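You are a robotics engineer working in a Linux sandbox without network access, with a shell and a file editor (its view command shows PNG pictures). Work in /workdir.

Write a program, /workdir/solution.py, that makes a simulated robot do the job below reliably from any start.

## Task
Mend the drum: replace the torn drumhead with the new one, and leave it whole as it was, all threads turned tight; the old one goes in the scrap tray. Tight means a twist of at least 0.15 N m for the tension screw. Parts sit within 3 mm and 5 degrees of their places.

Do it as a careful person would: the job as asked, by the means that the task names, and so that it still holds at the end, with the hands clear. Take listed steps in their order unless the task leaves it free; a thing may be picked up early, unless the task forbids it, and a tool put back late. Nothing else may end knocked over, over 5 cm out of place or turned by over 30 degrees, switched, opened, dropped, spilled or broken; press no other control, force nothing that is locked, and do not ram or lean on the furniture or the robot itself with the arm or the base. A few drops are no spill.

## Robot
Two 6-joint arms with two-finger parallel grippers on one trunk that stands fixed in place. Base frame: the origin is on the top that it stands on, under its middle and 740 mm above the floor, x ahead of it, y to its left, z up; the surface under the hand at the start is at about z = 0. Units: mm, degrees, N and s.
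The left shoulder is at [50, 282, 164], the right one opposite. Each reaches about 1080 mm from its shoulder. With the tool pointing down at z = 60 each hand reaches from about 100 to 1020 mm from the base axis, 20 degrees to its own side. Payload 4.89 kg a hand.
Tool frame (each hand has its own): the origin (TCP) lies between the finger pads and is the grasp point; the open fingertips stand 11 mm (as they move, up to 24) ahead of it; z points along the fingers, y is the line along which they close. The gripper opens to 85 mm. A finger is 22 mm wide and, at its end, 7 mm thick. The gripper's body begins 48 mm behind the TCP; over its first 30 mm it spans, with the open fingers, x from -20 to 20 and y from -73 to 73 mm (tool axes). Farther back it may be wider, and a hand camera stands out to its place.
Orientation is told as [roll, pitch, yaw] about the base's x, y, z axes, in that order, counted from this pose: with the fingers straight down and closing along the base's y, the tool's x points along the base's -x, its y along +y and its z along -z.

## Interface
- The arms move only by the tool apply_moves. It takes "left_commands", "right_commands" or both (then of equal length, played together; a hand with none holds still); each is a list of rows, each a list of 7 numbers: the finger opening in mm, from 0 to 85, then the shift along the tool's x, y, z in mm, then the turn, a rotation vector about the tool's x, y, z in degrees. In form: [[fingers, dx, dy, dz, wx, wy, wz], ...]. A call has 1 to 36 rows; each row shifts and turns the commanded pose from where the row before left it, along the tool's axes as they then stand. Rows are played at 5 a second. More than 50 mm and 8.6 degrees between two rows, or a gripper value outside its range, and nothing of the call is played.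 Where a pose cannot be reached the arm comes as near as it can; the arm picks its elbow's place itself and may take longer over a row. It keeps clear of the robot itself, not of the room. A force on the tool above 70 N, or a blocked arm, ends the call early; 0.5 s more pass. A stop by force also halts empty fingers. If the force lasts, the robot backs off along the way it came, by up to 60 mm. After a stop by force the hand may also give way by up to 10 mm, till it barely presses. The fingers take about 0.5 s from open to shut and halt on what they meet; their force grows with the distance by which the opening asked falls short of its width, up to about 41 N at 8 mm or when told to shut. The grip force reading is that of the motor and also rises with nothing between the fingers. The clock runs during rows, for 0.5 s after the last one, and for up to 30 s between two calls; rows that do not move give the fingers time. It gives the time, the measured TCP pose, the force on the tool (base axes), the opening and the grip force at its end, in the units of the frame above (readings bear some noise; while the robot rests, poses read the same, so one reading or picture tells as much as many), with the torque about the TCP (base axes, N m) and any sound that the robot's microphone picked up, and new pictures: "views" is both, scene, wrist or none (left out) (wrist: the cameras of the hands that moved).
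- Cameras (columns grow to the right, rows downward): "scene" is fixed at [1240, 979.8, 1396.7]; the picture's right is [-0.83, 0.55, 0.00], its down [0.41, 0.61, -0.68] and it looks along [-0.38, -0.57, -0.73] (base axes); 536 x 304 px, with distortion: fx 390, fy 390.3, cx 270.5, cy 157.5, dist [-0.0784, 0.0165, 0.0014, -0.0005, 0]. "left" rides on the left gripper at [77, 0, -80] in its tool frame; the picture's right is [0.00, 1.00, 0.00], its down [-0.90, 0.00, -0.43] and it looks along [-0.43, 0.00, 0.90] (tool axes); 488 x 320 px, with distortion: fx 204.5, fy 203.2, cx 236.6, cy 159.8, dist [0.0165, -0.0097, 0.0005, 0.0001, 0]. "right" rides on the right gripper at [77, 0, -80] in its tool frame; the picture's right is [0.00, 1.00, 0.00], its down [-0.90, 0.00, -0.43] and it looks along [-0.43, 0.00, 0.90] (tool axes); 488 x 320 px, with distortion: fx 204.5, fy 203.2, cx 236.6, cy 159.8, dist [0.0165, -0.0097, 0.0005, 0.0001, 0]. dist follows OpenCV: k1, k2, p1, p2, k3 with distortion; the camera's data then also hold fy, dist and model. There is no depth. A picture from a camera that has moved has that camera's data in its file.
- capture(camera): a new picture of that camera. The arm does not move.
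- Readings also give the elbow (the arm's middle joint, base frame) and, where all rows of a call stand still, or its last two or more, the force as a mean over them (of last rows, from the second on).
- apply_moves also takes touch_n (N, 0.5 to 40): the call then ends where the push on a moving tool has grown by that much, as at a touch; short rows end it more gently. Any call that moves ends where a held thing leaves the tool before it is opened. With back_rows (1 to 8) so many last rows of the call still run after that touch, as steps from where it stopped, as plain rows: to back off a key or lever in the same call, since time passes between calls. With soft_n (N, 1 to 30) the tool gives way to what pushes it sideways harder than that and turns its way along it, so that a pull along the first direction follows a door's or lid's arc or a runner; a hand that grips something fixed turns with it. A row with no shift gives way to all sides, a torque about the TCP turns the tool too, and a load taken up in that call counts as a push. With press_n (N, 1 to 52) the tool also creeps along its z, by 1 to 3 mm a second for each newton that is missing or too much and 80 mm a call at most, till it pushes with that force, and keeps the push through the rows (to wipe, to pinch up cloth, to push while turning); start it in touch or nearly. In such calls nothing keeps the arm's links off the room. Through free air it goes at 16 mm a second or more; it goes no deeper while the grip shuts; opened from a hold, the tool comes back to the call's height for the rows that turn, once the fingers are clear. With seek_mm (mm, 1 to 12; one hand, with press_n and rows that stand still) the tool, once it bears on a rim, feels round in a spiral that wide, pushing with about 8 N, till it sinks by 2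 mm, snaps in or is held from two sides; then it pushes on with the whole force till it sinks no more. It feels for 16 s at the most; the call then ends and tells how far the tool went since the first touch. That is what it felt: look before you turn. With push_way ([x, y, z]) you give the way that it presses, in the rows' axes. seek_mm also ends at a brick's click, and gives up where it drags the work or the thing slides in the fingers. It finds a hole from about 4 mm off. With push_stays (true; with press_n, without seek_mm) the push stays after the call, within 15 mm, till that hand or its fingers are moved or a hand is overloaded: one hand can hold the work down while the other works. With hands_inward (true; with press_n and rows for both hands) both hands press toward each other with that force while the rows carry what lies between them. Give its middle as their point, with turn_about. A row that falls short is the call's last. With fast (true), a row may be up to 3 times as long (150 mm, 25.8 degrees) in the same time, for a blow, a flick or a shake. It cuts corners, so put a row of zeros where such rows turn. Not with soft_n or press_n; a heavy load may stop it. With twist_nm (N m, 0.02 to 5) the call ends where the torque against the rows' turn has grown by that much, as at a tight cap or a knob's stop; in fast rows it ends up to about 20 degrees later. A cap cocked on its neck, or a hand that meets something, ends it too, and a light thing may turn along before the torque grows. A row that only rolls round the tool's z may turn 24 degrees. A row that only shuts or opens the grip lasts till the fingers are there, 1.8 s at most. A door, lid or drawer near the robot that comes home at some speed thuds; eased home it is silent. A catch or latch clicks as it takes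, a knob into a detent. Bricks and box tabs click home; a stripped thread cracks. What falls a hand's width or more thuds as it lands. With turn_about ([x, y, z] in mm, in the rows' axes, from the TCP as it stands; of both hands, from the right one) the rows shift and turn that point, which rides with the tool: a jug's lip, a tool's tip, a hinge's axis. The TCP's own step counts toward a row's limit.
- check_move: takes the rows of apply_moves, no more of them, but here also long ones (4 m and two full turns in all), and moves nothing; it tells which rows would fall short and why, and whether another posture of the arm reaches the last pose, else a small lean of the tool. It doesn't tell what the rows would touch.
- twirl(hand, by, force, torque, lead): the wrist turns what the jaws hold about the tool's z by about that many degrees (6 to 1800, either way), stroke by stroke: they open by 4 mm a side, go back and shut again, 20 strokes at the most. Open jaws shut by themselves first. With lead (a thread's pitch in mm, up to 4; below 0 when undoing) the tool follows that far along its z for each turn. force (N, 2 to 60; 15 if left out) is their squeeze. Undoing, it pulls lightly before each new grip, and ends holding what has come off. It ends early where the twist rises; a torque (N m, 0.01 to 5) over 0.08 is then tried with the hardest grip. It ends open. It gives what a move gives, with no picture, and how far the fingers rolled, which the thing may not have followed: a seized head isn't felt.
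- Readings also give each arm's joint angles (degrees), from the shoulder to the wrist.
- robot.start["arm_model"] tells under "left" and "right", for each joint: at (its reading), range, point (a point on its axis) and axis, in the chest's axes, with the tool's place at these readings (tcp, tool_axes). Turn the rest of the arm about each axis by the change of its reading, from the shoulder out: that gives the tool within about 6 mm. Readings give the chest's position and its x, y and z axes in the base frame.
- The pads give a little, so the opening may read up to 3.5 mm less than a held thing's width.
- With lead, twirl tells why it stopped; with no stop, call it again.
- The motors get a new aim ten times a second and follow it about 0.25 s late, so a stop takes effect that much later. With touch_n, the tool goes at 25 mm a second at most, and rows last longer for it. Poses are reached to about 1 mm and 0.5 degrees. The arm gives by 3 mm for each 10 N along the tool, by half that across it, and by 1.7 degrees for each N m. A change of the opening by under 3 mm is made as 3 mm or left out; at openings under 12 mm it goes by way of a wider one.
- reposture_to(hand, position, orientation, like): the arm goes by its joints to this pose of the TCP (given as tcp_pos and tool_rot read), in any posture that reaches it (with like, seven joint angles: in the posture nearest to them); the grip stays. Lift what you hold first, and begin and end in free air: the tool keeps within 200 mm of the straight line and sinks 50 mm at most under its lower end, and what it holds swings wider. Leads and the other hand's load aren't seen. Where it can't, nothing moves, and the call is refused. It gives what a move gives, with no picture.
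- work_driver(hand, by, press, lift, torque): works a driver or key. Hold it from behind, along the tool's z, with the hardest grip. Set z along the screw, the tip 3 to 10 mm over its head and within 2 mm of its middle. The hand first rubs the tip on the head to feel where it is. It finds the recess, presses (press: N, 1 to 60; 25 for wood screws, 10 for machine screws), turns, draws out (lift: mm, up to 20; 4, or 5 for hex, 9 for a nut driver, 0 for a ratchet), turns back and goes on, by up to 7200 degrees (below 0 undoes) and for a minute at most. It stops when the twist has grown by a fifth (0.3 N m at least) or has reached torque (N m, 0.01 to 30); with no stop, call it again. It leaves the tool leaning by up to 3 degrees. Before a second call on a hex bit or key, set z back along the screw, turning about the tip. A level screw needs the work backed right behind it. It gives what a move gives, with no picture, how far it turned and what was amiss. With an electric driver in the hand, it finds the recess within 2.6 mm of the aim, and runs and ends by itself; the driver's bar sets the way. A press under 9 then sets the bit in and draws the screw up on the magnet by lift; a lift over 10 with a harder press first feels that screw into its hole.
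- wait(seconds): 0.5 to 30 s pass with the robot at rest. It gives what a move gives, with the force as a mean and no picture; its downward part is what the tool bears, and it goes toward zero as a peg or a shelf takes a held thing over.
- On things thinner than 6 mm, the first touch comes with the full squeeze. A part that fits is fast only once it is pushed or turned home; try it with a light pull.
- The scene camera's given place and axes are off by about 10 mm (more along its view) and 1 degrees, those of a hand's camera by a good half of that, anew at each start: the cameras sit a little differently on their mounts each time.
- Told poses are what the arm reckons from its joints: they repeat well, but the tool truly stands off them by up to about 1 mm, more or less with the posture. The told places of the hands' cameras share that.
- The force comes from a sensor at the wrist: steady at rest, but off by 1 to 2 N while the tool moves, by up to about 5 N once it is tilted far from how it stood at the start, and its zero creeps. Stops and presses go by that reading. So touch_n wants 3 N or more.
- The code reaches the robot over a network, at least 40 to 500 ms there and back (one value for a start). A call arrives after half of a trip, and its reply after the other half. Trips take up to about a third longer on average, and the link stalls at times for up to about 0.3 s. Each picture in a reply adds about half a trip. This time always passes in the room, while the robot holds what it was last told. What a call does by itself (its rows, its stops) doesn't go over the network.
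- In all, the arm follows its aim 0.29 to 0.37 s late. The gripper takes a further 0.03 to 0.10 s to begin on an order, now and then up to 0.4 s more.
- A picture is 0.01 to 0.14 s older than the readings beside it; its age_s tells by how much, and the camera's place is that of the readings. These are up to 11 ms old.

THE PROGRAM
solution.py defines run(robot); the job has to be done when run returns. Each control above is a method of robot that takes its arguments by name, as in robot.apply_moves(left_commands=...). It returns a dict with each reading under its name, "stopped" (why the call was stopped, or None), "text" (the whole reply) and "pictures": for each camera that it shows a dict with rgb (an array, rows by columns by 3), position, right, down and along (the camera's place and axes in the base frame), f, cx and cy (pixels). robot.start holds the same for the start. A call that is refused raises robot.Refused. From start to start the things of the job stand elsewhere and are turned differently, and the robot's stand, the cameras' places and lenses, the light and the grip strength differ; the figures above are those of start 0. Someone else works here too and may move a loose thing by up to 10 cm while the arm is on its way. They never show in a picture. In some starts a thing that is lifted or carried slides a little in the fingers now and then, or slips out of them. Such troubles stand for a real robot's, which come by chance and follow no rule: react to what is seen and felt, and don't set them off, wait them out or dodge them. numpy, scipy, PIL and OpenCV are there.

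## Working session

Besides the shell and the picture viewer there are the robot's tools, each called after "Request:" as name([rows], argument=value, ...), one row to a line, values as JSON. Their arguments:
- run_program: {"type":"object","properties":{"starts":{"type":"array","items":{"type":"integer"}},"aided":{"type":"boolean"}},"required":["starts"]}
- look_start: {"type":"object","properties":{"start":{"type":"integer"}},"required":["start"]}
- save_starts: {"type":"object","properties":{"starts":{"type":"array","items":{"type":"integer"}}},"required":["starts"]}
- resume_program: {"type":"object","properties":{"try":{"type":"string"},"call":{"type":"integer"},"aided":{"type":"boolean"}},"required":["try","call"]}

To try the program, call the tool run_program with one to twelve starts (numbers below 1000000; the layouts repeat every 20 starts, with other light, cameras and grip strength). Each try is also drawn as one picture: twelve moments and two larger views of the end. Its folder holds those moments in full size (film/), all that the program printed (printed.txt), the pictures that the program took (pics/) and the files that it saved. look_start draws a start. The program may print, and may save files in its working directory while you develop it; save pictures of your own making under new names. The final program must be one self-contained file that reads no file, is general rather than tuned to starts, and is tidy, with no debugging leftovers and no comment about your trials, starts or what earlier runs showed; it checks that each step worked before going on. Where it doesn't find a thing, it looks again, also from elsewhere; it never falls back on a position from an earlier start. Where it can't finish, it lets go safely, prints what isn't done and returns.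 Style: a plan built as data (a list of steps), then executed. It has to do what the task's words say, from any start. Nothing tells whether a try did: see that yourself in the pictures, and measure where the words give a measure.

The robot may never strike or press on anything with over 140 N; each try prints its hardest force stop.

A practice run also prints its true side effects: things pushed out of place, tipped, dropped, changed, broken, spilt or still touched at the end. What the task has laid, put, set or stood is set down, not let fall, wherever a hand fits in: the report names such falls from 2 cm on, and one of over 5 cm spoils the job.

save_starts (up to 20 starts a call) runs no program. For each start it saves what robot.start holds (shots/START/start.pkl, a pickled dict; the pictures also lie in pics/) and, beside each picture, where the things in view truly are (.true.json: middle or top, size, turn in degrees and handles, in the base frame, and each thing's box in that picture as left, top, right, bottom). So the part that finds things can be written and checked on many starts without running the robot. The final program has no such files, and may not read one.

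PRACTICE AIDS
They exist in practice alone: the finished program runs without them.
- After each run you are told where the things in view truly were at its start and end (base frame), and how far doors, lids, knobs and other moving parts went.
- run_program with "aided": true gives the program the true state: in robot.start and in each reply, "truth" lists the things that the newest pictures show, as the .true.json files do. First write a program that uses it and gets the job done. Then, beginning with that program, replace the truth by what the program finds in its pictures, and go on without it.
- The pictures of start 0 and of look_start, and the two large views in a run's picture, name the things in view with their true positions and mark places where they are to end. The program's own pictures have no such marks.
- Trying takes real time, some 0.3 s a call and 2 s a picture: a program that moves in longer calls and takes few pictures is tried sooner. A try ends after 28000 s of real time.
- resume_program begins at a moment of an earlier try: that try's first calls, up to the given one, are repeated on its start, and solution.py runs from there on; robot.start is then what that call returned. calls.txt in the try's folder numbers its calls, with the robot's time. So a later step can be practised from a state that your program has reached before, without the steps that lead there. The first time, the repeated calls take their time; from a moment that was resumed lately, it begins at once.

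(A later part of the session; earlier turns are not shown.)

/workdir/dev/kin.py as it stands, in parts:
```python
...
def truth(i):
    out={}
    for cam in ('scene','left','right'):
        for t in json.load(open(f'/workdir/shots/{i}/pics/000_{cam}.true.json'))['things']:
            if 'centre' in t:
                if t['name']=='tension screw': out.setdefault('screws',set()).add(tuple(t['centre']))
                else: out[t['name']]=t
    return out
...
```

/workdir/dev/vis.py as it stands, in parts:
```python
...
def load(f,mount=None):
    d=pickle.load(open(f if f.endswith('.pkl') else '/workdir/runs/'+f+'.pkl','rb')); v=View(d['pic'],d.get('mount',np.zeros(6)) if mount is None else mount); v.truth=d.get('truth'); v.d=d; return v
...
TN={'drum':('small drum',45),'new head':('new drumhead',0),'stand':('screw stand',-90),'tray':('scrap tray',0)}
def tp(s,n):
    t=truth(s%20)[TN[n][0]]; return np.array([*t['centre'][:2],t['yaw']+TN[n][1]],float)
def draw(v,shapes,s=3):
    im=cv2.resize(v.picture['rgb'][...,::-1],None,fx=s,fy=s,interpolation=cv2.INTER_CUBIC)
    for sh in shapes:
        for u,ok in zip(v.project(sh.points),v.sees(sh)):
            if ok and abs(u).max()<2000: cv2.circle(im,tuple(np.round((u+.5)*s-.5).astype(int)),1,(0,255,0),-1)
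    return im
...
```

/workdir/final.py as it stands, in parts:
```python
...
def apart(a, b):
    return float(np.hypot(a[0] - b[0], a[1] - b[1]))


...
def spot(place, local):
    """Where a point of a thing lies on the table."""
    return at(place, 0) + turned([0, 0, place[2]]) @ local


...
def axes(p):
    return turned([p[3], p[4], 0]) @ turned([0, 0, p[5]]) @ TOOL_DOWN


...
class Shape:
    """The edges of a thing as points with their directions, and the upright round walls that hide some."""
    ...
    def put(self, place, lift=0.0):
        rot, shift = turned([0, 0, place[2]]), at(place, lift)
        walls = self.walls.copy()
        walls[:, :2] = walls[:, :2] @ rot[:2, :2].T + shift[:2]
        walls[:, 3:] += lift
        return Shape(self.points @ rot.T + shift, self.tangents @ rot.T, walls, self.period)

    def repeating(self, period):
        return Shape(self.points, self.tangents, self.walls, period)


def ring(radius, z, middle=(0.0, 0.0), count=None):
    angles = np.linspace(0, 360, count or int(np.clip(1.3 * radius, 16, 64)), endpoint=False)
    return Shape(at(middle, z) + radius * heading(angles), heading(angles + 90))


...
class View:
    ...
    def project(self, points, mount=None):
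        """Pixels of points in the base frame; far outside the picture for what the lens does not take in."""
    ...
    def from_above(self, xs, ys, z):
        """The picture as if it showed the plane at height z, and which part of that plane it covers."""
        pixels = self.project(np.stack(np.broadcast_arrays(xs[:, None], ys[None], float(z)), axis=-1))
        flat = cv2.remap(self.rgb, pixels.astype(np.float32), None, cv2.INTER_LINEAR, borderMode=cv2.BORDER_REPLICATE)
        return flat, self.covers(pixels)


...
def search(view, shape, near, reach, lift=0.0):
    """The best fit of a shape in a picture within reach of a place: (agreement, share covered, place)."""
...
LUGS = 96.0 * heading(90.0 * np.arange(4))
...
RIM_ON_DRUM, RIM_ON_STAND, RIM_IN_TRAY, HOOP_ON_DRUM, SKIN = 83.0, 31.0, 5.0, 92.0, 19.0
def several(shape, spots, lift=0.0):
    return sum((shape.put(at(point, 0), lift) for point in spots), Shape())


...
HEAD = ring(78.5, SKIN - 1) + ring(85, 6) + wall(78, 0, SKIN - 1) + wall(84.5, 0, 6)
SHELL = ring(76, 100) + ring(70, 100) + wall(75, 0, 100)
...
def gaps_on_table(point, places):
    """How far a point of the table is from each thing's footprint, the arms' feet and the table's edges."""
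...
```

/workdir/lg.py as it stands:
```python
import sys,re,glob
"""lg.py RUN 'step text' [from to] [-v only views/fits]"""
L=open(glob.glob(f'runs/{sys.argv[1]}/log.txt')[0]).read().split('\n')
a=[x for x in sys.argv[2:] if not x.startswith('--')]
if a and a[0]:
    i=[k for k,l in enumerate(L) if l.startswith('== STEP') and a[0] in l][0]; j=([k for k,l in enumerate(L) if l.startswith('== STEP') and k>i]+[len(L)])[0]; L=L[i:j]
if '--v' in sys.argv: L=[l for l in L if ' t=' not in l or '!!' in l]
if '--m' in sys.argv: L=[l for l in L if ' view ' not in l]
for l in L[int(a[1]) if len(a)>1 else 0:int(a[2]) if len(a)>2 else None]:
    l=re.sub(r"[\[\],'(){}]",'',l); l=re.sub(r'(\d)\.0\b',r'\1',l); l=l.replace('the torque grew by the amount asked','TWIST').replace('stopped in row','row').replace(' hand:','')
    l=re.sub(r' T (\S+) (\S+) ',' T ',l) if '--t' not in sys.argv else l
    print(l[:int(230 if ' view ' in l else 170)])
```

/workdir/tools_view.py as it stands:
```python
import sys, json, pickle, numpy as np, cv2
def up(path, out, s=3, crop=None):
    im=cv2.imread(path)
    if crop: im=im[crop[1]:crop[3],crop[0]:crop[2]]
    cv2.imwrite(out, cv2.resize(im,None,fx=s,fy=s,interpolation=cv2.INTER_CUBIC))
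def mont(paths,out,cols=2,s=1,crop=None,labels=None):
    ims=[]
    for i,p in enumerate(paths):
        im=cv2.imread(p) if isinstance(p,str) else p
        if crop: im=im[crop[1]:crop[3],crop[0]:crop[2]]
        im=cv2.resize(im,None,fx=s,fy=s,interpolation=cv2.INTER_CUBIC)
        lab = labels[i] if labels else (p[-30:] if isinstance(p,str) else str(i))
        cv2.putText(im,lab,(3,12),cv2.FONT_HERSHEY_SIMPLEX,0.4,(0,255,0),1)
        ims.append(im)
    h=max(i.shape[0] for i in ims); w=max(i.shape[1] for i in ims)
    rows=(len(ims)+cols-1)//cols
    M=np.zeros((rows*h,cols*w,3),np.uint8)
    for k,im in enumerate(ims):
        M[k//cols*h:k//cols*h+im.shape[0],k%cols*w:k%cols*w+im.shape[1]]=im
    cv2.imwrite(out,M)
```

View /workdir/v/a.png

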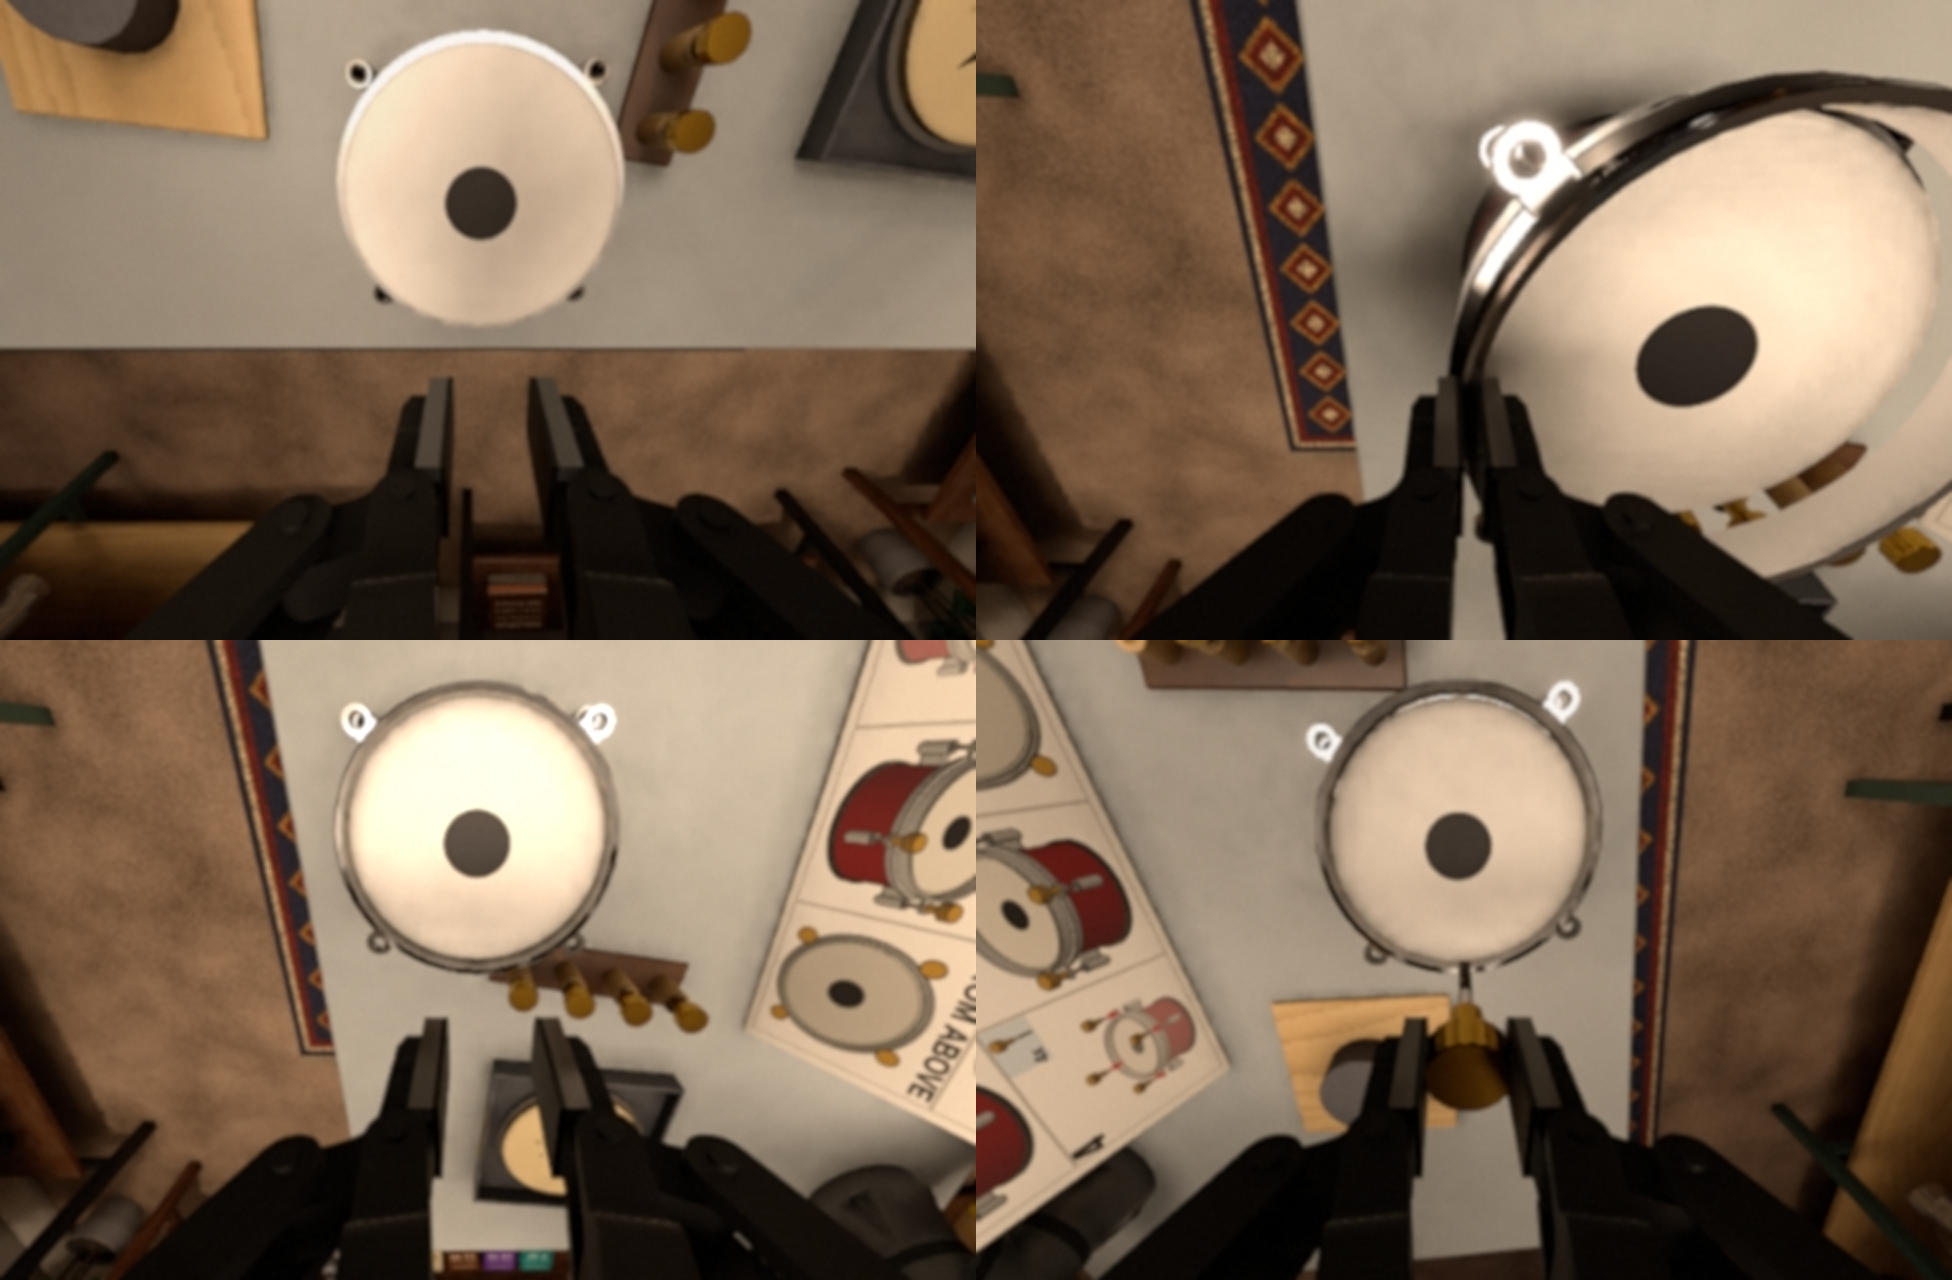

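```bash
cd /workdir; for r in 018_start0 018_start1; do python lg.py $r '' --v | grep -A1 -E "view|STEP" | grep -E "STEP|view|fit" | sed -E 's/ (crew|tand|tray|tor) [-0-9 ]+//g' | sed -n '/lay the hoop/,/put in screw 2/p' | cut -c1-150; done
```

```text
== STEP lay the hoop aside call 213 
#215 view v0215l drum 575 -74 50 91 0 new 446 -312 40 84 0 hoop 575 -74 102 91 0crew 537 55 41 -54 1crew 490 62 41 -63 2tray 468 286 14 83 0
#217 view v0217l drum 575 -74 50 91 0 new 446 -312 40 84 0 hoop 575 -74 102 91 0crew 537 55 41 -54 1crew 490 62 41 -63 2tand 466 66 23 81 0
   fit 150 0.74 1 575 -73.7 -44.3 was 575.7 -73.9 -44
#230 view v0230l drum 575 -74 50 91 0 new 446 -312 40 84 0 hoop 229 270 10 91 0crew 537 55 41 -54 1crew 490 62 41 -63 2tray 468 286 14 83 0
   fit 150 0.69 1 229 271.2 -44.3 was 230 270 -44
== STEP put the torn head in the scrap tray call 230 
#232 view v0232l drum 575 -74 50 91 0 new 446 -312 40 84 0 hoop 229 270 10 91 0crew 537 55 41 -54 1crew 490 62 41 -63 2tray 468 286 14 83 0
   fit 150 0.89 1 467.4 288.8 -6.7 was 467.1 287 -6.7
#235 view v0235r drum 575 -74 50 91 0 new 446 -312 40 84 0 hoop 229 270 10 91 0crew 537 55 41 -54 1crew 490 62 41 -63 2tand 466 66 23 81 0
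   fit 150 0.7 1 576.4 -74.6 -43 was 575 -73.7 -44.3
#257 view v0257l drum 575 -74 50 91 0 new 446 -312 40 84 0 hoop 229 270 10 91 0crew 537 55 41 -54 1crew 490 62 41 -63 2tray 468 286 14 83 0
   fit 150 0.89 1 466.3 288.1 0 was 467.4 288.8 0
== STEP seat the new head call 257 
#260 view v0260r drum 575 -74 50 91 0 new 446 -312 40 84 0 hoop 229 270 10 91 0crew 537 55 41 -54 1crew 490 62 41 -63 2tand 466 66 23 81 0
   fit 150 0.69 1 576.8 -74.7 -42.8 was 576.4 -74.6 -43
#262 view v0262r drum 575 -74 50 91 0 new 446 -312 40 84 0 hoop 229 270 10 91 0crew 537 55 41 -54 1crew 490 62 41 -63 2tray 468 286 14 83 0
   fit 150 0.79 1 447.4 -312 0 was 449.2 -312.5 0
#281 view v0281r drum 575 -74 50 91 0 new 576 -75 117 104 1 hoop 229 270 10 91 0crew 537 55 41 -54 1crew 490 62 41 -63 2tand 466 66 23 81 0
   fit 10 0.98 0.42 577.5 -75.8 0 was 576.8 -74.7 0
#283 view v0283r drum 575 -74 50 91 0 new 576 -74 117 104 1 hoop 229 270 10 91 0crew 537 55 41 -54 1crew 490 62 41 -63 2tand 466 66 23 81 0
   fit 10 0.98 0.42 577 -74.5 0 was 576.8 -74.7 0
#293 view v0293r drum 575 -74 50 91 0 new 576 -73 92 104 0 hoop 229 270 10 91 0crew 537 55 41 -54 1crew 490 62 41 -63 2tand 466 66 23 81 0
   fit 150 0.81 0.96 577.2 -74.1 -44.9 was 576.8 -74.7 -42.8
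== STEP put the hoop back call 293 
#296 view v0296l drum 575 -74 50 91 0 new 576 -73 92 104 0 hoop 229 270 10 91 0crew 537 55 41 -54 1crew 490 62 41 -63 2tand 466 66 23 81 0
   fit 150 0.7 1 575.3 -73.3 -45.1 was 577.2 -74.1 -44.9
#298 view v0298l drum 575 -74 50 91 0 new 576 -73 92 104 0 hoop 229 270 10 91 0crew 537 55 41 -54 1crew 490 62 41 -63 2tray 468 286 14 83 0
   fit 150 0.7 1 229.6 271 -44.6 was 229 271.2 -44.3
#307 view v0307l drum 575 -74 50 91 0 new 576 -73 92 104 0 hoop 576 -72 121 89 2crew 537 55 41 -54 1crew 490 62 41 -63 2tand 466 66 23 81 0
#312 view v0312l drum 575 -74 50 91 0 new 576 -73 92 104 0 hoop 576 -72 102 89 0crew 537 55 41 -54 1crew 490 62 41 -63 2tand 466 66 23 81 0
   fit 150 0.71 1 575.6 -72 -45.8 was 575.3 -73.3 -45.1
== STEP put in screw 1 call 312 
#314 view v0314l drum 575 -74 50 91 0 new 576 -73 92 104 0 hoop 576 -72 102 89 0crew 537 55 41 -54 1crew 490 62 41 -63 2tand 466 66 23 81 0
   fit 150 0.73 1 466.4 66.6 -9.2 was 466.9 65.9 -9.6
#323 view v0323l drum 575 -74 50 91 0 new 576 -73 92 104 0 hoop 576 -72 102 89 0crew 537 55 41 -54 2crew 490 63 41 -63 2tand 466 66 23 81 0
   fit 150 0.72 1 575.9 -72.3 -45.8 was 575.6 -72 -45.8
== STEP put in screw 3 call 358 
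#360 view v0360l drum 575 -74 50 91 0 new 576 -74 92 104 0 hoop 576 -73 102 89 0crew 537 55 41 -54 2crew 490 63 41 -63 2tand 466 66 23 81 0
   fit 150 0.7 1 466.6 66.3 -9.3 was 466.4 66.6 -9.2
#368 view v0368l drum 575 -74 50 91 0 new 576 -74 92 104 0 hoop 576 -73 102 89 0crew 537 55 41 -54 1crew 489 63 41 -62 2tand 466 66 23 81 0
   fit 150 0.76 1 576.1 -73.2 -46.1 was 575.9 -72.3 -45.8
#410 view v0410l drum 575 -72 50 89 0 new 576 -73 92 105 0 hoop 576 -73 102 89 0crew 537 55 41 -54 1crew 489 63 41 -62 2tand 466 66 23 81 0
   fit 150 0.64 1 575.5 -72.1 -46.3 was 576.1 -73.2 -46.1
#424 view v0424l drum 572 -69 50 85 0 new 571 -70 92 100 0 hoop 570 -71 102 87 0crew 537 55 41 -54 1crew 489 63 41 -62 2tand 466 66 23 81 0
   fit 150 0.59 1 569.9 -70.7 -48.6 was 575.5 -72.1 -46.3
== STEP lay the hoop aside call 337 
#339 view v0339l drum 570 -149 50 101 0 new 410 -320 40 90 0 hoop 569 -148 102 101 0crew 611 89 41 2 2crew 566 71 41 -24 2tray 464 273 14 107 0
#341 view v0341l drum 570 -149 50 101 0 new 410 -320 40 90 0 hoop 569 -148 102 101 0crew 611 89 41 2 2crew 566 71 41 -24 2tand 544 62 23 112 0
   fit 150 0.79 1 568.8 -148.8 -33.8 was 569.8 -148.7 -33.3
#354 view v0354l drum 570 -149 50 101 0 new 410 -320 40 90 0 hoop 230 271 10 101 0crew 611 89 41 2 2crew 566 71 41 -24 2tray 464 273 14 107 0
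   fit 150 0.77 1 229.6 270.8 -33.8 was 230 270 -33.3
== STEP put the torn head in the scrap tray call 354 
#356 view v0356l drum 570 -149 50 101 0 new 410 -320 40 90 0 hoop 230 271 10 101 0crew 611 89 41 2 2crew 566 71 41 -24 2tray 464 273 14 107 0
   fit 150 0.89 1 463.6 275.8 17.2 was 463.1 272.8 17.2
#359 view v0359r drum 570 -149 50 101 0 new 410 -320 40 90 0 hoop 230 271 10 101 0crew 611 89 41 2 2crew 566 71 41 -24 2tand 544 62 23 112 0
   fit 150 0.68 1 570.8 -148.4 -32.9 was 568.8 -148.8 -33.8
#381 view v0381l drum 570 -149 50 101 0 new 410 -320 40 90 0 hoop 230 271 10 101 0crew 611 89 41 2 2crew 566 71 41 -24 2tray 464 273 14 107 0
   fit 150 0.93 1 464 274.9 0 was 463.6 275.8 0
== STEP seat the new head call 381 
#384 view v0384r drum 570 -149 50 101 0 new 410 -320 40 90 0 hoop 230 271 10 101 0crew 611 89 41 2 2crew 566 71 41 -24 2tand 544 62 23 112 0
   fit 150 0.67 1 570.5 -148.3 -32.9 was 570.8 -148.4 -32.9
#386 view v0386r drum 570 -149 50 101 0 new 410 -320 40 90 0 hoop 230 271 10 101 0crew 611 89 41 2 2crew 566 71 41 -24 2tray 464 273 14 107 0
   fit 150 0.83 1 410.7 -318.6 0 was 410.4 -318.3 0
#403 view v0403r drum 570 -149 50 101 0 new 570 -150 116 90 1 hoop 230 271 10 101 0crew 611 89 41 2 2crew 566 71 41 -24 2tand 544 62 23 112 0
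   fit 10 0.98 0.5 569.6 -148.6 0 was 570.5 -148.3 0
#405 view v0405r drum 570 -149 50 101 0 new 570 -149 116 91 1 hoop 230 271 10 101 0crew 611 89 41 2 2crew 566 71 41 -24 2tand 544 62 23 112 0
   fit 10 0.98 0.5 570.4 -148.4 0 was 570.5 -148.3 0
#415 view v0415r drum 570 -149 50 101 0 new 570 -149 92 90 0 hoop 230 271 10 101 0crew 611 89 41 2 2crew 566 71 41 -24 2tand 544 62 23 112 0
   fit 150 0.8 1 570.4 -147.6 -32.6 was 570.5 -148.3 -32.9
== STEP put the hoop back call 415 
#418 view v0418l drum 570 -149 50 101 0 new 570 -149 92 90 0 hoop 230 271 10 101 0crew 611 89 41 2 2crew 566 71 41 -24 2tand 544 62 23 112 0
   fit 150 0.73 1 569 -149 -32.4 was 570.4 -147.6 -32.6
#420 view v0420l drum 570 -149 50 101 0 new 570 -149 92 90 0 hoop 230 271 10 101 0crew 611 89 41 2 2crew 566 71 41 -24 2tray 464 273 14 107 0
   fit 150 0.71 1 229.6 269.9 -33.6 was 229.6 270.8 -33.8
#429 view v0429l drum 570 -149 50 101 0 new 570 -149 92 90 0 hoop 570 -148 123 103 1crew 611 89 41 2 2crew 566 71 41 -24 2tand 544 62 23 112 0
#434 view v0434l drum 570 -149 50 101 0 new 570 -149 92 90 0 hoop 570 -149 102 103 0crew 611 89 41 2 2crew 566 71 41 -24 2tand 544 62 23 112 0
   fit 150 0.74 1 569.7 -149.2 -32.5 was 569 -149 -32.4
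== STEP put in screw 1 call 434 
#437 view v0437r drum 570 -149 50 101 0 new 570 -149 92 90 0 hoop 570 -149 102 103 0crew 611 89 41 2 2crew 566 71 41 -24 2tand 544 62 23 112 0
   fit 150 0.79 1 545.3 63.6 21.9 was 545.2 62.2 21.7
#443 view v0443r drum 570 -149 50 101 0 new 570 -149 92 90 0 hoop 570 -149 102 103 0crew 611 89 41 2 2crew 567 71 41 -24 2tand 545 62 23 112 0
   fit 150 0.8 1 570.8 -147.8 -32.6 was 569.7 -149.2 -32.5
#455 view v0455r drum 570 -147 50 102 0 new 569 -147 92 89 0 hoop 570 -148 102 103 0crew 611 89 41 2 2crew 567 71 41 -24 2tand 545 62 23 112 0
   fit 150 0.77 1 570.3 -146 -32.2 was 570.8 -147.8 -32.6
#510 view v0510r drum 570 -147 50 105 0 new 570 -148 92 90 0 hoop 569 -149 102 104 0crew 611 89 41 2 2crew 567 71 41 -24 2tand 545 62 23 112 0
   fit 150 0.78 1 569.9 -147.3 -30.9 was 570.3 -146 -32.2
```

```bash
cd /workdir; cat > dev/p2.py <<'E'
from vis import *
rows=[]
for r,n,pl in(('018_start0','v0235r',(576.4,-74.6,-44.2)),('018_start0','v0260r',(576.4,-74.6,-44.2)),('018_start0','v0293r',(576.4,-74.6,-44.2)),('018_start0','v0296l',(575,-73.7,-44.2)),('018_start1','v0359r',(570.8,-148.4,-33.8)),('018_start1','v0384r',(570.8,-148.4,-33.8)),('018_start1','v0418l',(569,-149,-33.8))):
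    v=load(r+'/'+n); row=[]
    for lug in LUGS:
        p=spot(np.array(pl),lug); xs=p[0]+np.arange(-16,16,.2); ys=p[1]+np.arange(-16,16,.2)
        px=v.project(np.stack(np.broadcast_arrays(xs[:,None],ys[None],72.),-1)); f=cv2.remap(v.picture['rgb'],px.astype(np.float32),None,cv2.INTER_CUBIC)[...,::-1].copy()
        g=f.copy()
        for rr in(4,6.5): cv2.circle(g,(80,80),int(rr*5),(0,255,0),1)
        row+= [f,g]
    rows.append(np.hstack(row))
cv2.imwrite('/workdir/v/a.png',np.vstack(rows))
E
cd dev; python p2.py
```

```text
(no output)
```

View /workdir/v/a.png

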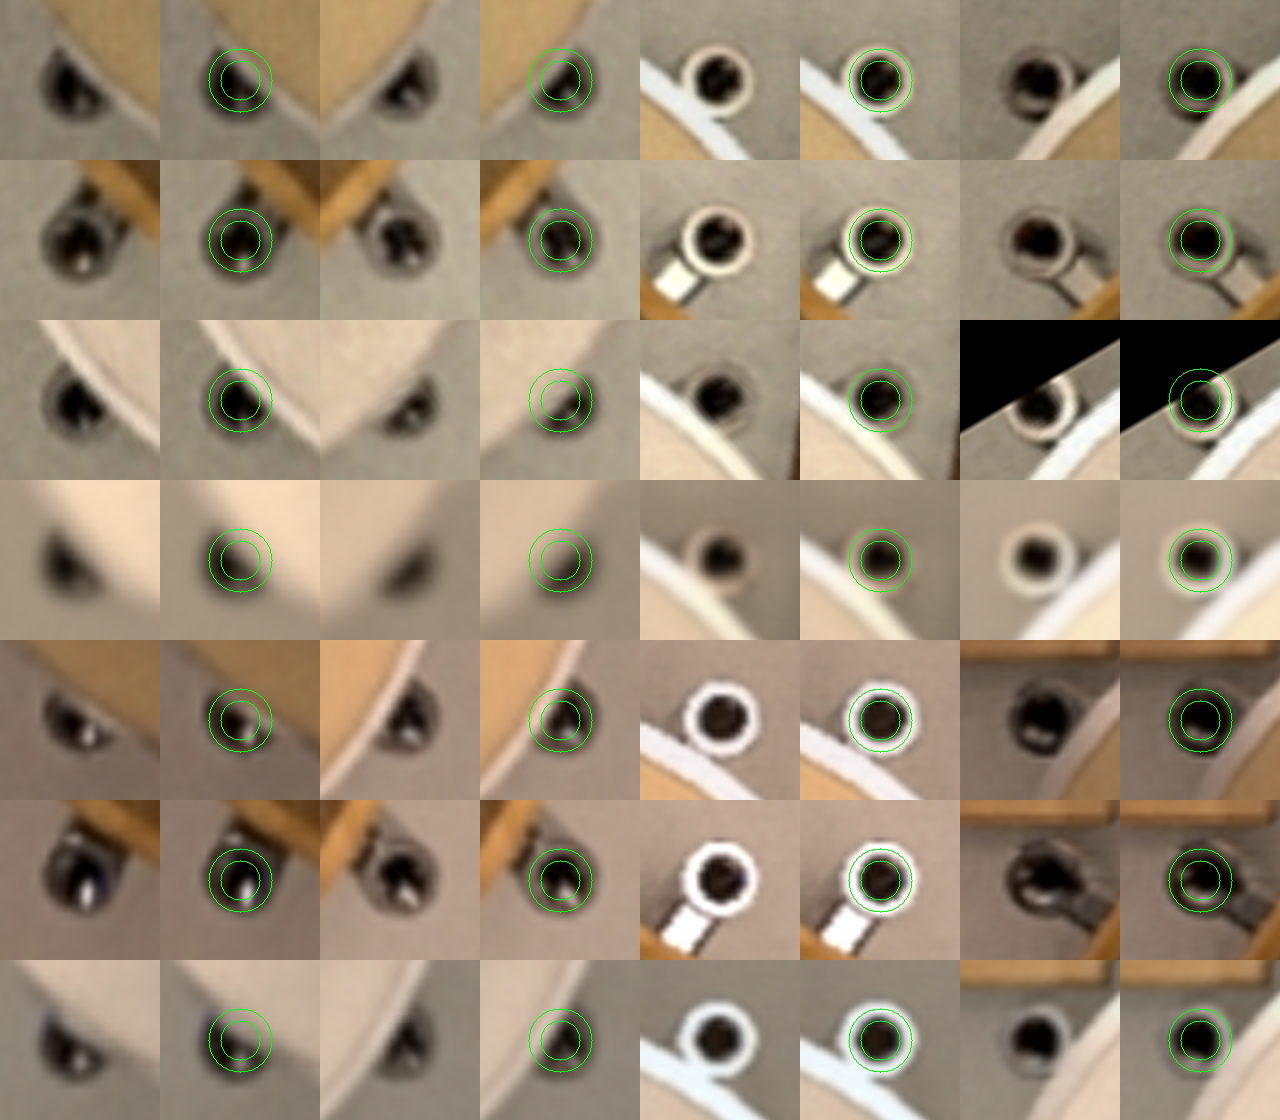

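```bash
cd /workdir; cat > dev/p3.py <<'E'
from vis import *
cases=(('018_start0','v0235r',(576.4,-74.6,-44.2)),('018_start0','v0260r',(576.4,-74.6,-44.2)),('018_start0','v0293r',(576.4,-74.6,-44.2)),('018_start0','v0296l',(575,-73.7,-44.2)),('018_start1','v0359r',(570.8,-148.4,-33.8)),('018_start1','v0384r',(570.8,-148.4,-33.8)),('018_start1','v0415r',(570.8,-148.4,-33.8)),('018_start1','v0418l',(569,-149,-33.8)))
for radii in((4.4,),(4.7,),(4.4,7.3),(4.7,7.3),(4.7,7.6),(5,7.6)):
  LT=several(sum((ring(r,0,count=20) for r in radii),Shape()),LUGS,72); out=[]
  for r,n,pl in cases:
    v=load(r+'/'+n); base=SHELL if n in('v0260r','v0384r') else HEAD.put([0,0,0],RIM_ON_DRUM)
    sh=(base+LT).repeating(90); f=search(v,sh,np.array(pl),150); out.append(f'{f[0]:.2f} {f[2][2]-pl[2]:+.2f}')
  print(radii,' | '.join(out))
E
cd dev; python p3.py
```

```text
(4.4,) 0.67 +0.09 | 0.77 +0.10 | 0.77 +0.43 | 0.64 +0.18 | 0.63 -0.04 | 0.60 +0.22 | 0.73 +0.04 | 0.67 +0.61
(4.7,) 0.68 +0.05 | 0.77 +0.09 | 0.77 +0.33 | 0.65 -0.01 | 0.65 -0.10 | 0.62 +0.15 | 0.74 +0.17 | 0.67 +0.68
(4.4, 7.3) 0.66 +0.14 | 0.73 +0.14 | 0.72 +0.06 | 0.56 -0.14 | 0.66 +0.06 | 0.61 -0.50 | 0.70 +0.10 | 0.63 +0.27
(4.7, 7.3) 0.66 +0.13 | 0.73 +0.12 | 0.73 +0.08 | 0.57 -0.06 | 0.67 +0.02 | 0.61 -0.56 | 0.71 +0.17 | 0.63 +0.16
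(4.7, 7.6) 0.67 +0.14 | 0.73 +0.15 | 0.72 +0.12 | 0.57 +0.03 | 0.67 +0.03 | 0.65 +0.09 | 0.70 +0.15 | 0.63 +0.09
(5, 7.6) 0.68 +0.31 | 0.72 +0.14 | 0.72 +0.12 | 0.58 +0.04 | 0.68 -0.02 | 0.66 +0.07 | 0.72 +0.24 | 0.64 +0.12
```

```bash
cd /workdir; python lg.py 018_start23 'lay the hoop' | cut -c1-170; cat > dev/p4.py <<'E'
from vis import *
v=load('018_start23/v0221l'); P=v.d['state']['places']; print(P)
points = [np.array([x, y, 0.0]) for x in np.arange(200, 640, 15) for y in np.arange(-600, 600, 15)]
sc=sorted([(min(*gaps_on_table(p, P).values(), 145) - 0.01 * apart(p, [60,420]), *p) for p in points],reverse=True)
tried=[]
for s,*p in sc:
    if s<90: break
    if any(apart(p,o)<50 for o in tried): continue
    tried.append(p); print(round(s),p,{k:round(x) for k,x in gaps_on_table(np.array(p),P).items()})
point=tried[0]; radius=108
offsets = np.arange(-radius, radius + 1, 3.0)
flat, covered = v.from_above(point[0] + offsets, point[1] + offsets, 0)
inside = covered & (np.hypot(*np.meshgrid(offsets, offsets)) < radius)
grey = np.log(flat.mean(2) + 8)
detail = np.abs(ndimage.gaussian_filter(grey, 1) - ndimage.gaussian_filter(grey, 3))
print(inside.mean(),(detail[inside] > 0.06).mean())
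cv2.imwrite('/workdir/v/a.png',draw(v,[ring(108,0).put(point)],2))
E
cd dev; python p4.py
```

```text
== STEP lay the hoop aside call 219 
#220 t=514.4 l 214.2 253 260.1 0.2 -0.1 -94 F 0.2 0.8 -0.5 T 0.02 o 38.1 0.1 
#221 view v0221l drum 467 -37 50 86 0 new 429 -341 40 72 0 hoop 467 -37 102 86 0 crew 553 112 41 -128 2 crew 505 115 41 -116 2 crew 601 109 41 -50 2 crew 457 118 41 -119 
!! TROUBLE Troublethere is no free place for the hoop
#222 t=515.6 l 214.5 252.9 260.4 0 0 -94 F 0.32 0.58 -0.47 T 0.01 o 38.1 0 
#223 t=516.6 r 340.9 -288.9 399.8 0.1 -0.2 0.2 F 0.56 1.07 -0.14 T 0.01 o 38.4 0 
#224 t=518 l 213.7 253.5 260.3 -0.4 0.2 -94 F 0.2 0.4 -0.6 T 0.02 o 38.1 0 
#225 view v0225l drum 467 -37 50 86 0 new 429 -341 40 72 0 hoop 467 -37 102 86 0 crew 553 112 41 -128 2 crew 505 115 41 -116 2 crew 601 109 41 -50 2 crew 457 118 41 -119 
!! TROUBLE Troublethere is no free place for the hoop
#226 t=519.3 l 213.8 253.4 260.4 -0.4 0.2 -94 F 0.21 0.53 -0.61 T 0.02 o 38.1 0.1 
#227 t=520.2 r 340.9 -288.9 399.8 0.1 -0.2 0.2 F 0.58 1.06 -0.11 T 0 o 38.4 0.1 
#228 t=521.7 l 214.2 252.5 260.4 0 0 -94 F -0.1 0.7 -0.3 T 0.04 o 38.1 0 
#229 view v0229l drum 467 -37 50 86 0 new 429 -341 40 72 0 hoop 467 -37 102 86 0 crew 553 112 41 -128 2 crew 505 115 41 -116 2 crew 601 109 41 -50 2 crew 457 118 41 -119 
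!! TROUBLE Troublethere is no free place for the hoop
#230 t=523 l 214.1 252.6 260.4 0 0 -94 F -0.1 0.72 -0.3 T 0.03 o 38.1 0.1 
#231 t=523.9 r 340.9 -288.9 399.8 0.1 -0.2 0.2 F 0.61 1.07 -0.16 T 0.01 o 38.4 0.1 

{'drum': array([467.68, -35.84,  40.84]), 'new head': array([ 430.66, -337.47,    0.  ]), 'stand': array([530.33, 113.44,  -4.13]), 'tray': array([447.42, 270.57,  -2.54]), 'leaflet': array([205.  , -60.08,   0.  ])}
115 [np.float64(260.0), np.float64(-525.0), np.float64(0.0)] {'drum': 427, 'new head': 127, 'stand': 644, 'tray': 702, 'leaflet': 255, 'arms': 126, 'edges': 125}
114 [np.float64(215.0), np.float64(270.0), np.float64(0.0)] {'drum': 293, 'new head': 518, 'stand': 255, 'tray': 129, 'leaflet': 120, 'arms': 116, 'edges': 260}
108 [np.float64(590.0), np.float64(-525.0), np.float64(0.0)] {'drum': 400, 'new head': 119, 'stand': 608, 'tray': 690, 'leaflet': 385, 'arms': 440, 'edges': 125}
100 [np.float64(245.0), np.float64(330.0), np.float64(0.0)] {'drum': 324, 'new head': 566, 'stand': 267, 'tray': 102, 'leaflet': 180, 'arms': 106, 'edges': 200}
96 [np.float64(260.0), np.float64(420.0), np.float64(0.0)] {'drum': 397, 'new head': 649, 'stand': 327, 'tray': 98, 'leaflet': 270, 'arms': 100, 'edges': 110}
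94 [np.float64(320.0), np.float64(-540.0), np.float64(0.0)] {'drum': 421, 'new head': 104, 'stand': 645, 'tray': 712, 'leaflet': 271, 'arms': 186, 'edges': 110}
92 [np.float64(620.0), np.float64(-180.0), np.float64(0.0)] {'drum': 106, 'new head': 119, 'stand': 262, 'tray': 351, 'leaflet': 319, 'arms': 509, 'edges': 100}
0.0 nan/workdir/dev/p4.py:16: RuntimeWarning: Mean of empty slice.
  print(inside.mean(),(detail[inside] > 0.06).mean())
numpy/_core/_methods.py:144: RuntimeWarning: invalid value encountered in scalar divide
  ret = ret.dtype.type(ret / rcount)
```

View /workdir/v/a.png

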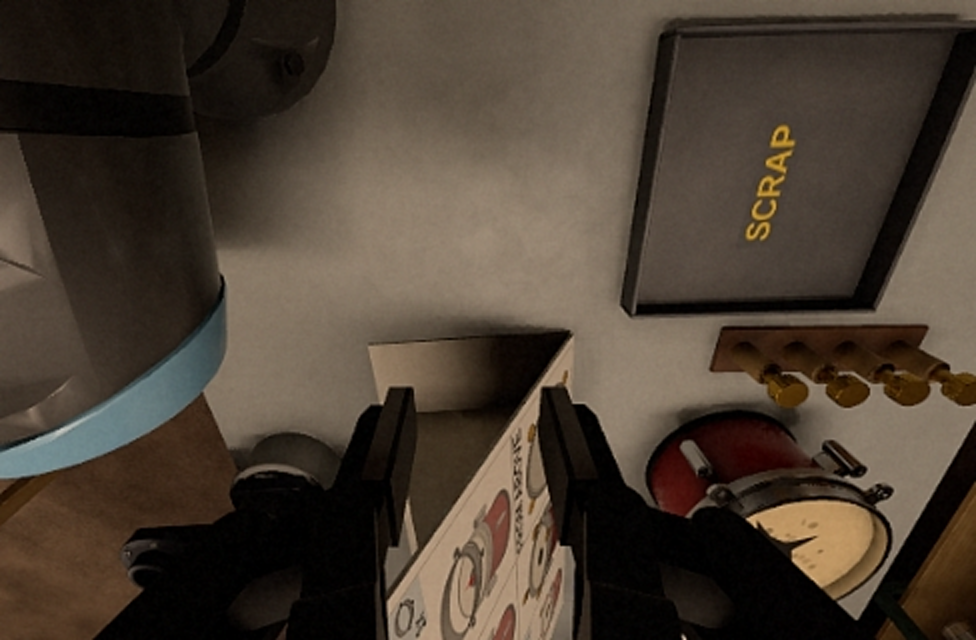

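```bash
cd /workdir/dev; sed -i 's/point=tried\[0\]/point=tried[1]/' p4.py; cat >> p4.py <<'E'
im=cv2.resize(np.hstack([flat[...,::-1],np.dstack([np.clip(detail*2000,0,255)*inside]*3),np.dstack([(detail>0.06)*inside*255.]*3)]),None,fx=4,fy=4,interpolation=cv2.INTER_NEAREST)
a=draw(v,[ring(108,0).put(point)],2)
cv2.imwrite('/workdir/v/a.png',np.vstack([a[:420,:876],im]))
E
python p4.py | tail -1; python - <<'E'
from vis import *
for s in range(20):
    P={n:tp(s,n) for n in TN}; 
    t=truth(s); lf=[x for k,x in t.items() if 'leaf' in k][0]; P['leaflet']=np.array([*lf['centre'][:2],0.])
    points = [np.array([x, y, 0.0]) for x in np.arange(200, 640, 15) for y in np.arange(-600, 600, 15)]
    sc=sorted([(min(*gaps_on_table(p, P).values(), 145) - 0.01 * apart(p, [60,420]), *p) for p in points],reverse=True)
    tried=[]
    for sco,*p in sc:
        if sco<100: break
        if any(apart(p,o)<50 for o in tried): continue
        tried.append(p+[sco])
    print(s,P['leaflet'][:2],[(int(p[0]),int(p[1]),int(p[3])) for p in tried[:5]], [k for k in t if k not in [a for a,b in TN.values()]] if s==0 else '')
E
```

```text
0.7598048414336649 0.0041985675475426035[ WARN:0@0.417] global loadsave.cpp:1063 imwrite_ Unsupported depth image for selected encoder is fallbacked to CV_8U.
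Traceback (most recent call last):
  File "<stdin>", line 4, in <module>
IndexError: list index out of range
```

View /workdir/v/a.png

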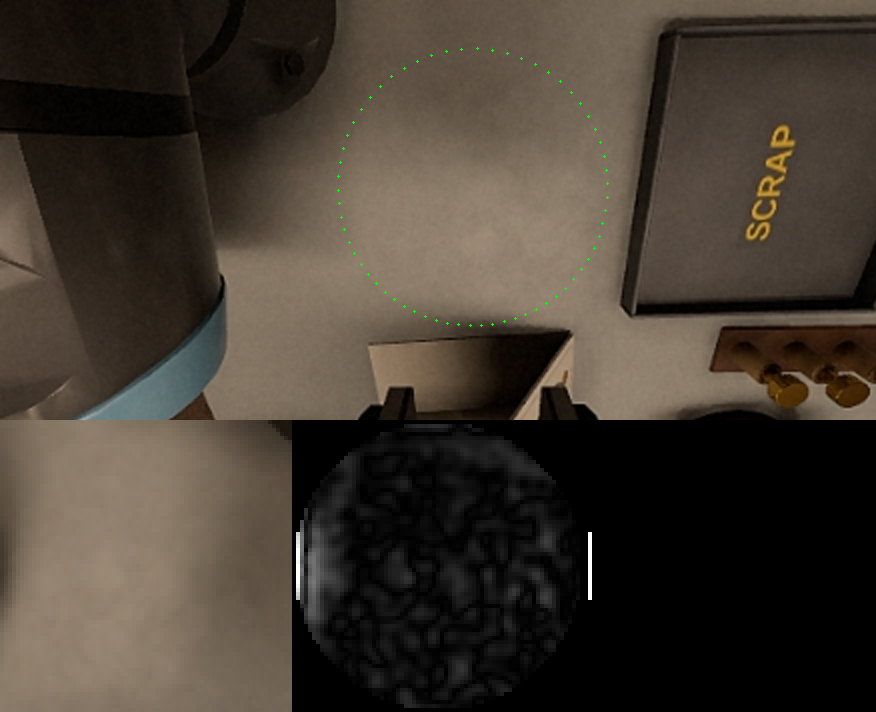

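```bash
cd /workdir/dev; cat > p5.py <<'E'
from vis import *
T=[]
for f in sorted(glob.glob('/workdir/runs/018_start*/v*.pkl')):
    v=load(f)
    if 'hand' in v.d['state']['screws'].values():
        p=v.d['pose']; R=axes(p)
        xs=np.arange(-12,26,.2); ys=np.arange(-10,10,.2)
        loc=np.stack(np.broadcast_arrays(xs[:,None],ys[None],76.),-1); loc[...,0]*=-1
        px=v.project(p[:3]+loc@R.T); im=cv2.remap(v.picture['rgb'],px.astype(np.float32),None,cv2.INTER_CUBIC)[...,::-1].copy()
        cv2.circle(im,(50,60),1,(0,255,0),-1)
        s=[t for t in v.truth if 'screw' in t['name'] and 'centre' in t and t['centre'][2]>150]
        cv2.putText(im,f[-17:-4].replace('start',''),(2,10),0,.35,(255,0,0)); 
        if s: print(f[-20:],np.round(R.T@(np.array(s[0]['centre'])-p[:3]),1),s[0]['tilt'],s[0].get('size'))
        T.append(im)
while len(T)%10: T.append(T[0]*0)
cv2.imwrite('/workdir/v/a.png',cv2.resize(np.vstack([np.hstack(T[i:i+10]) for i in range(0,len(T),10)]),None,fx=1.5,fy=1.5))
E
python p5.py
```

```text
18_start0/v0065l.pkl [ 0.8  0.3 43.8] 0 [25.0, 25.0, 67.0]
18_start0/v0110l.pkl [ 0.3 -0.1 45. ] 0 [25.0, 25.0, 67.0]
18_start0/v0156l.pkl [ 0.4  0.2 42.8] 0 [25.0, 25.0, 67.0]
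18_start0/v0207l.pkl [ 0.2  0.1 42.2] 0 [25.0, 25.0, 67.0]
18_start0/v0323l.pkl [ 0.1  0.6 42.3] 2 [25.0, 25.0, 67.0]
18_start0/v0368l.pkl [ 0.1  1.4 42.3] 1 [25.0, 25.0, 67.0]
18_start0/v0410l.pkl [-0.5 -0.4 40.7] 2 [25.0, 25.0, 67.0]
18_start0/v0424l.pkl [-2.1 -0.6 37.3] 1 [25.0, 25.0, 67.0]
18_start1/v0074r.pkl [ 0.5 -1.  44.9] 0 [25.0, 25.0, 67.0]
18_start1/v0121l.pkl [-1.5  0.1 43.1] 0 [25.0, 25.0, 67.0]
18_start1/v0172l.pkl [ 0.6  0.1 46.2] 0 [25.0, 25.0, 67.0]
18_start1/v0264l.pkl [ 1.1 -0.3 45.5] 1 [25.0, 25.0, 67.0]
18_start1/v0325l.pkl [-0.9  0.1 43.4] 0 [25.0, 25.0, 67.0]
18_start1/v0443r.pkl [-1.3 -0.  43.4] 2 [25.0, 25.0, 67.0]
18_start1/v0455r.pkl [-0.6 -0.3 42.9] 1 [25.0, 25.0, 67.0]
18_start1/v0510r.pkl [-1.3  0.1 26.8] 8 [25.0, 25.0, 67.0]
8_start23/v0065r.pkl [ 1.2  0.3 43. ] 0 [25.0, 25.0, 67.0]
8_start23/v0113r.pkl [ 0.1 -0.5 42.8] 0 [25.0, 25.0, 67.0]
8_start23/v0159r.pkl [ 0.8 -0.2 43.4] 0 [25.0, 25.0, 67.0]
8_start23/v0208l.pkl [ 0.2 -0.2 42.8] 0 [25.0, 25.0, 67.0]
```

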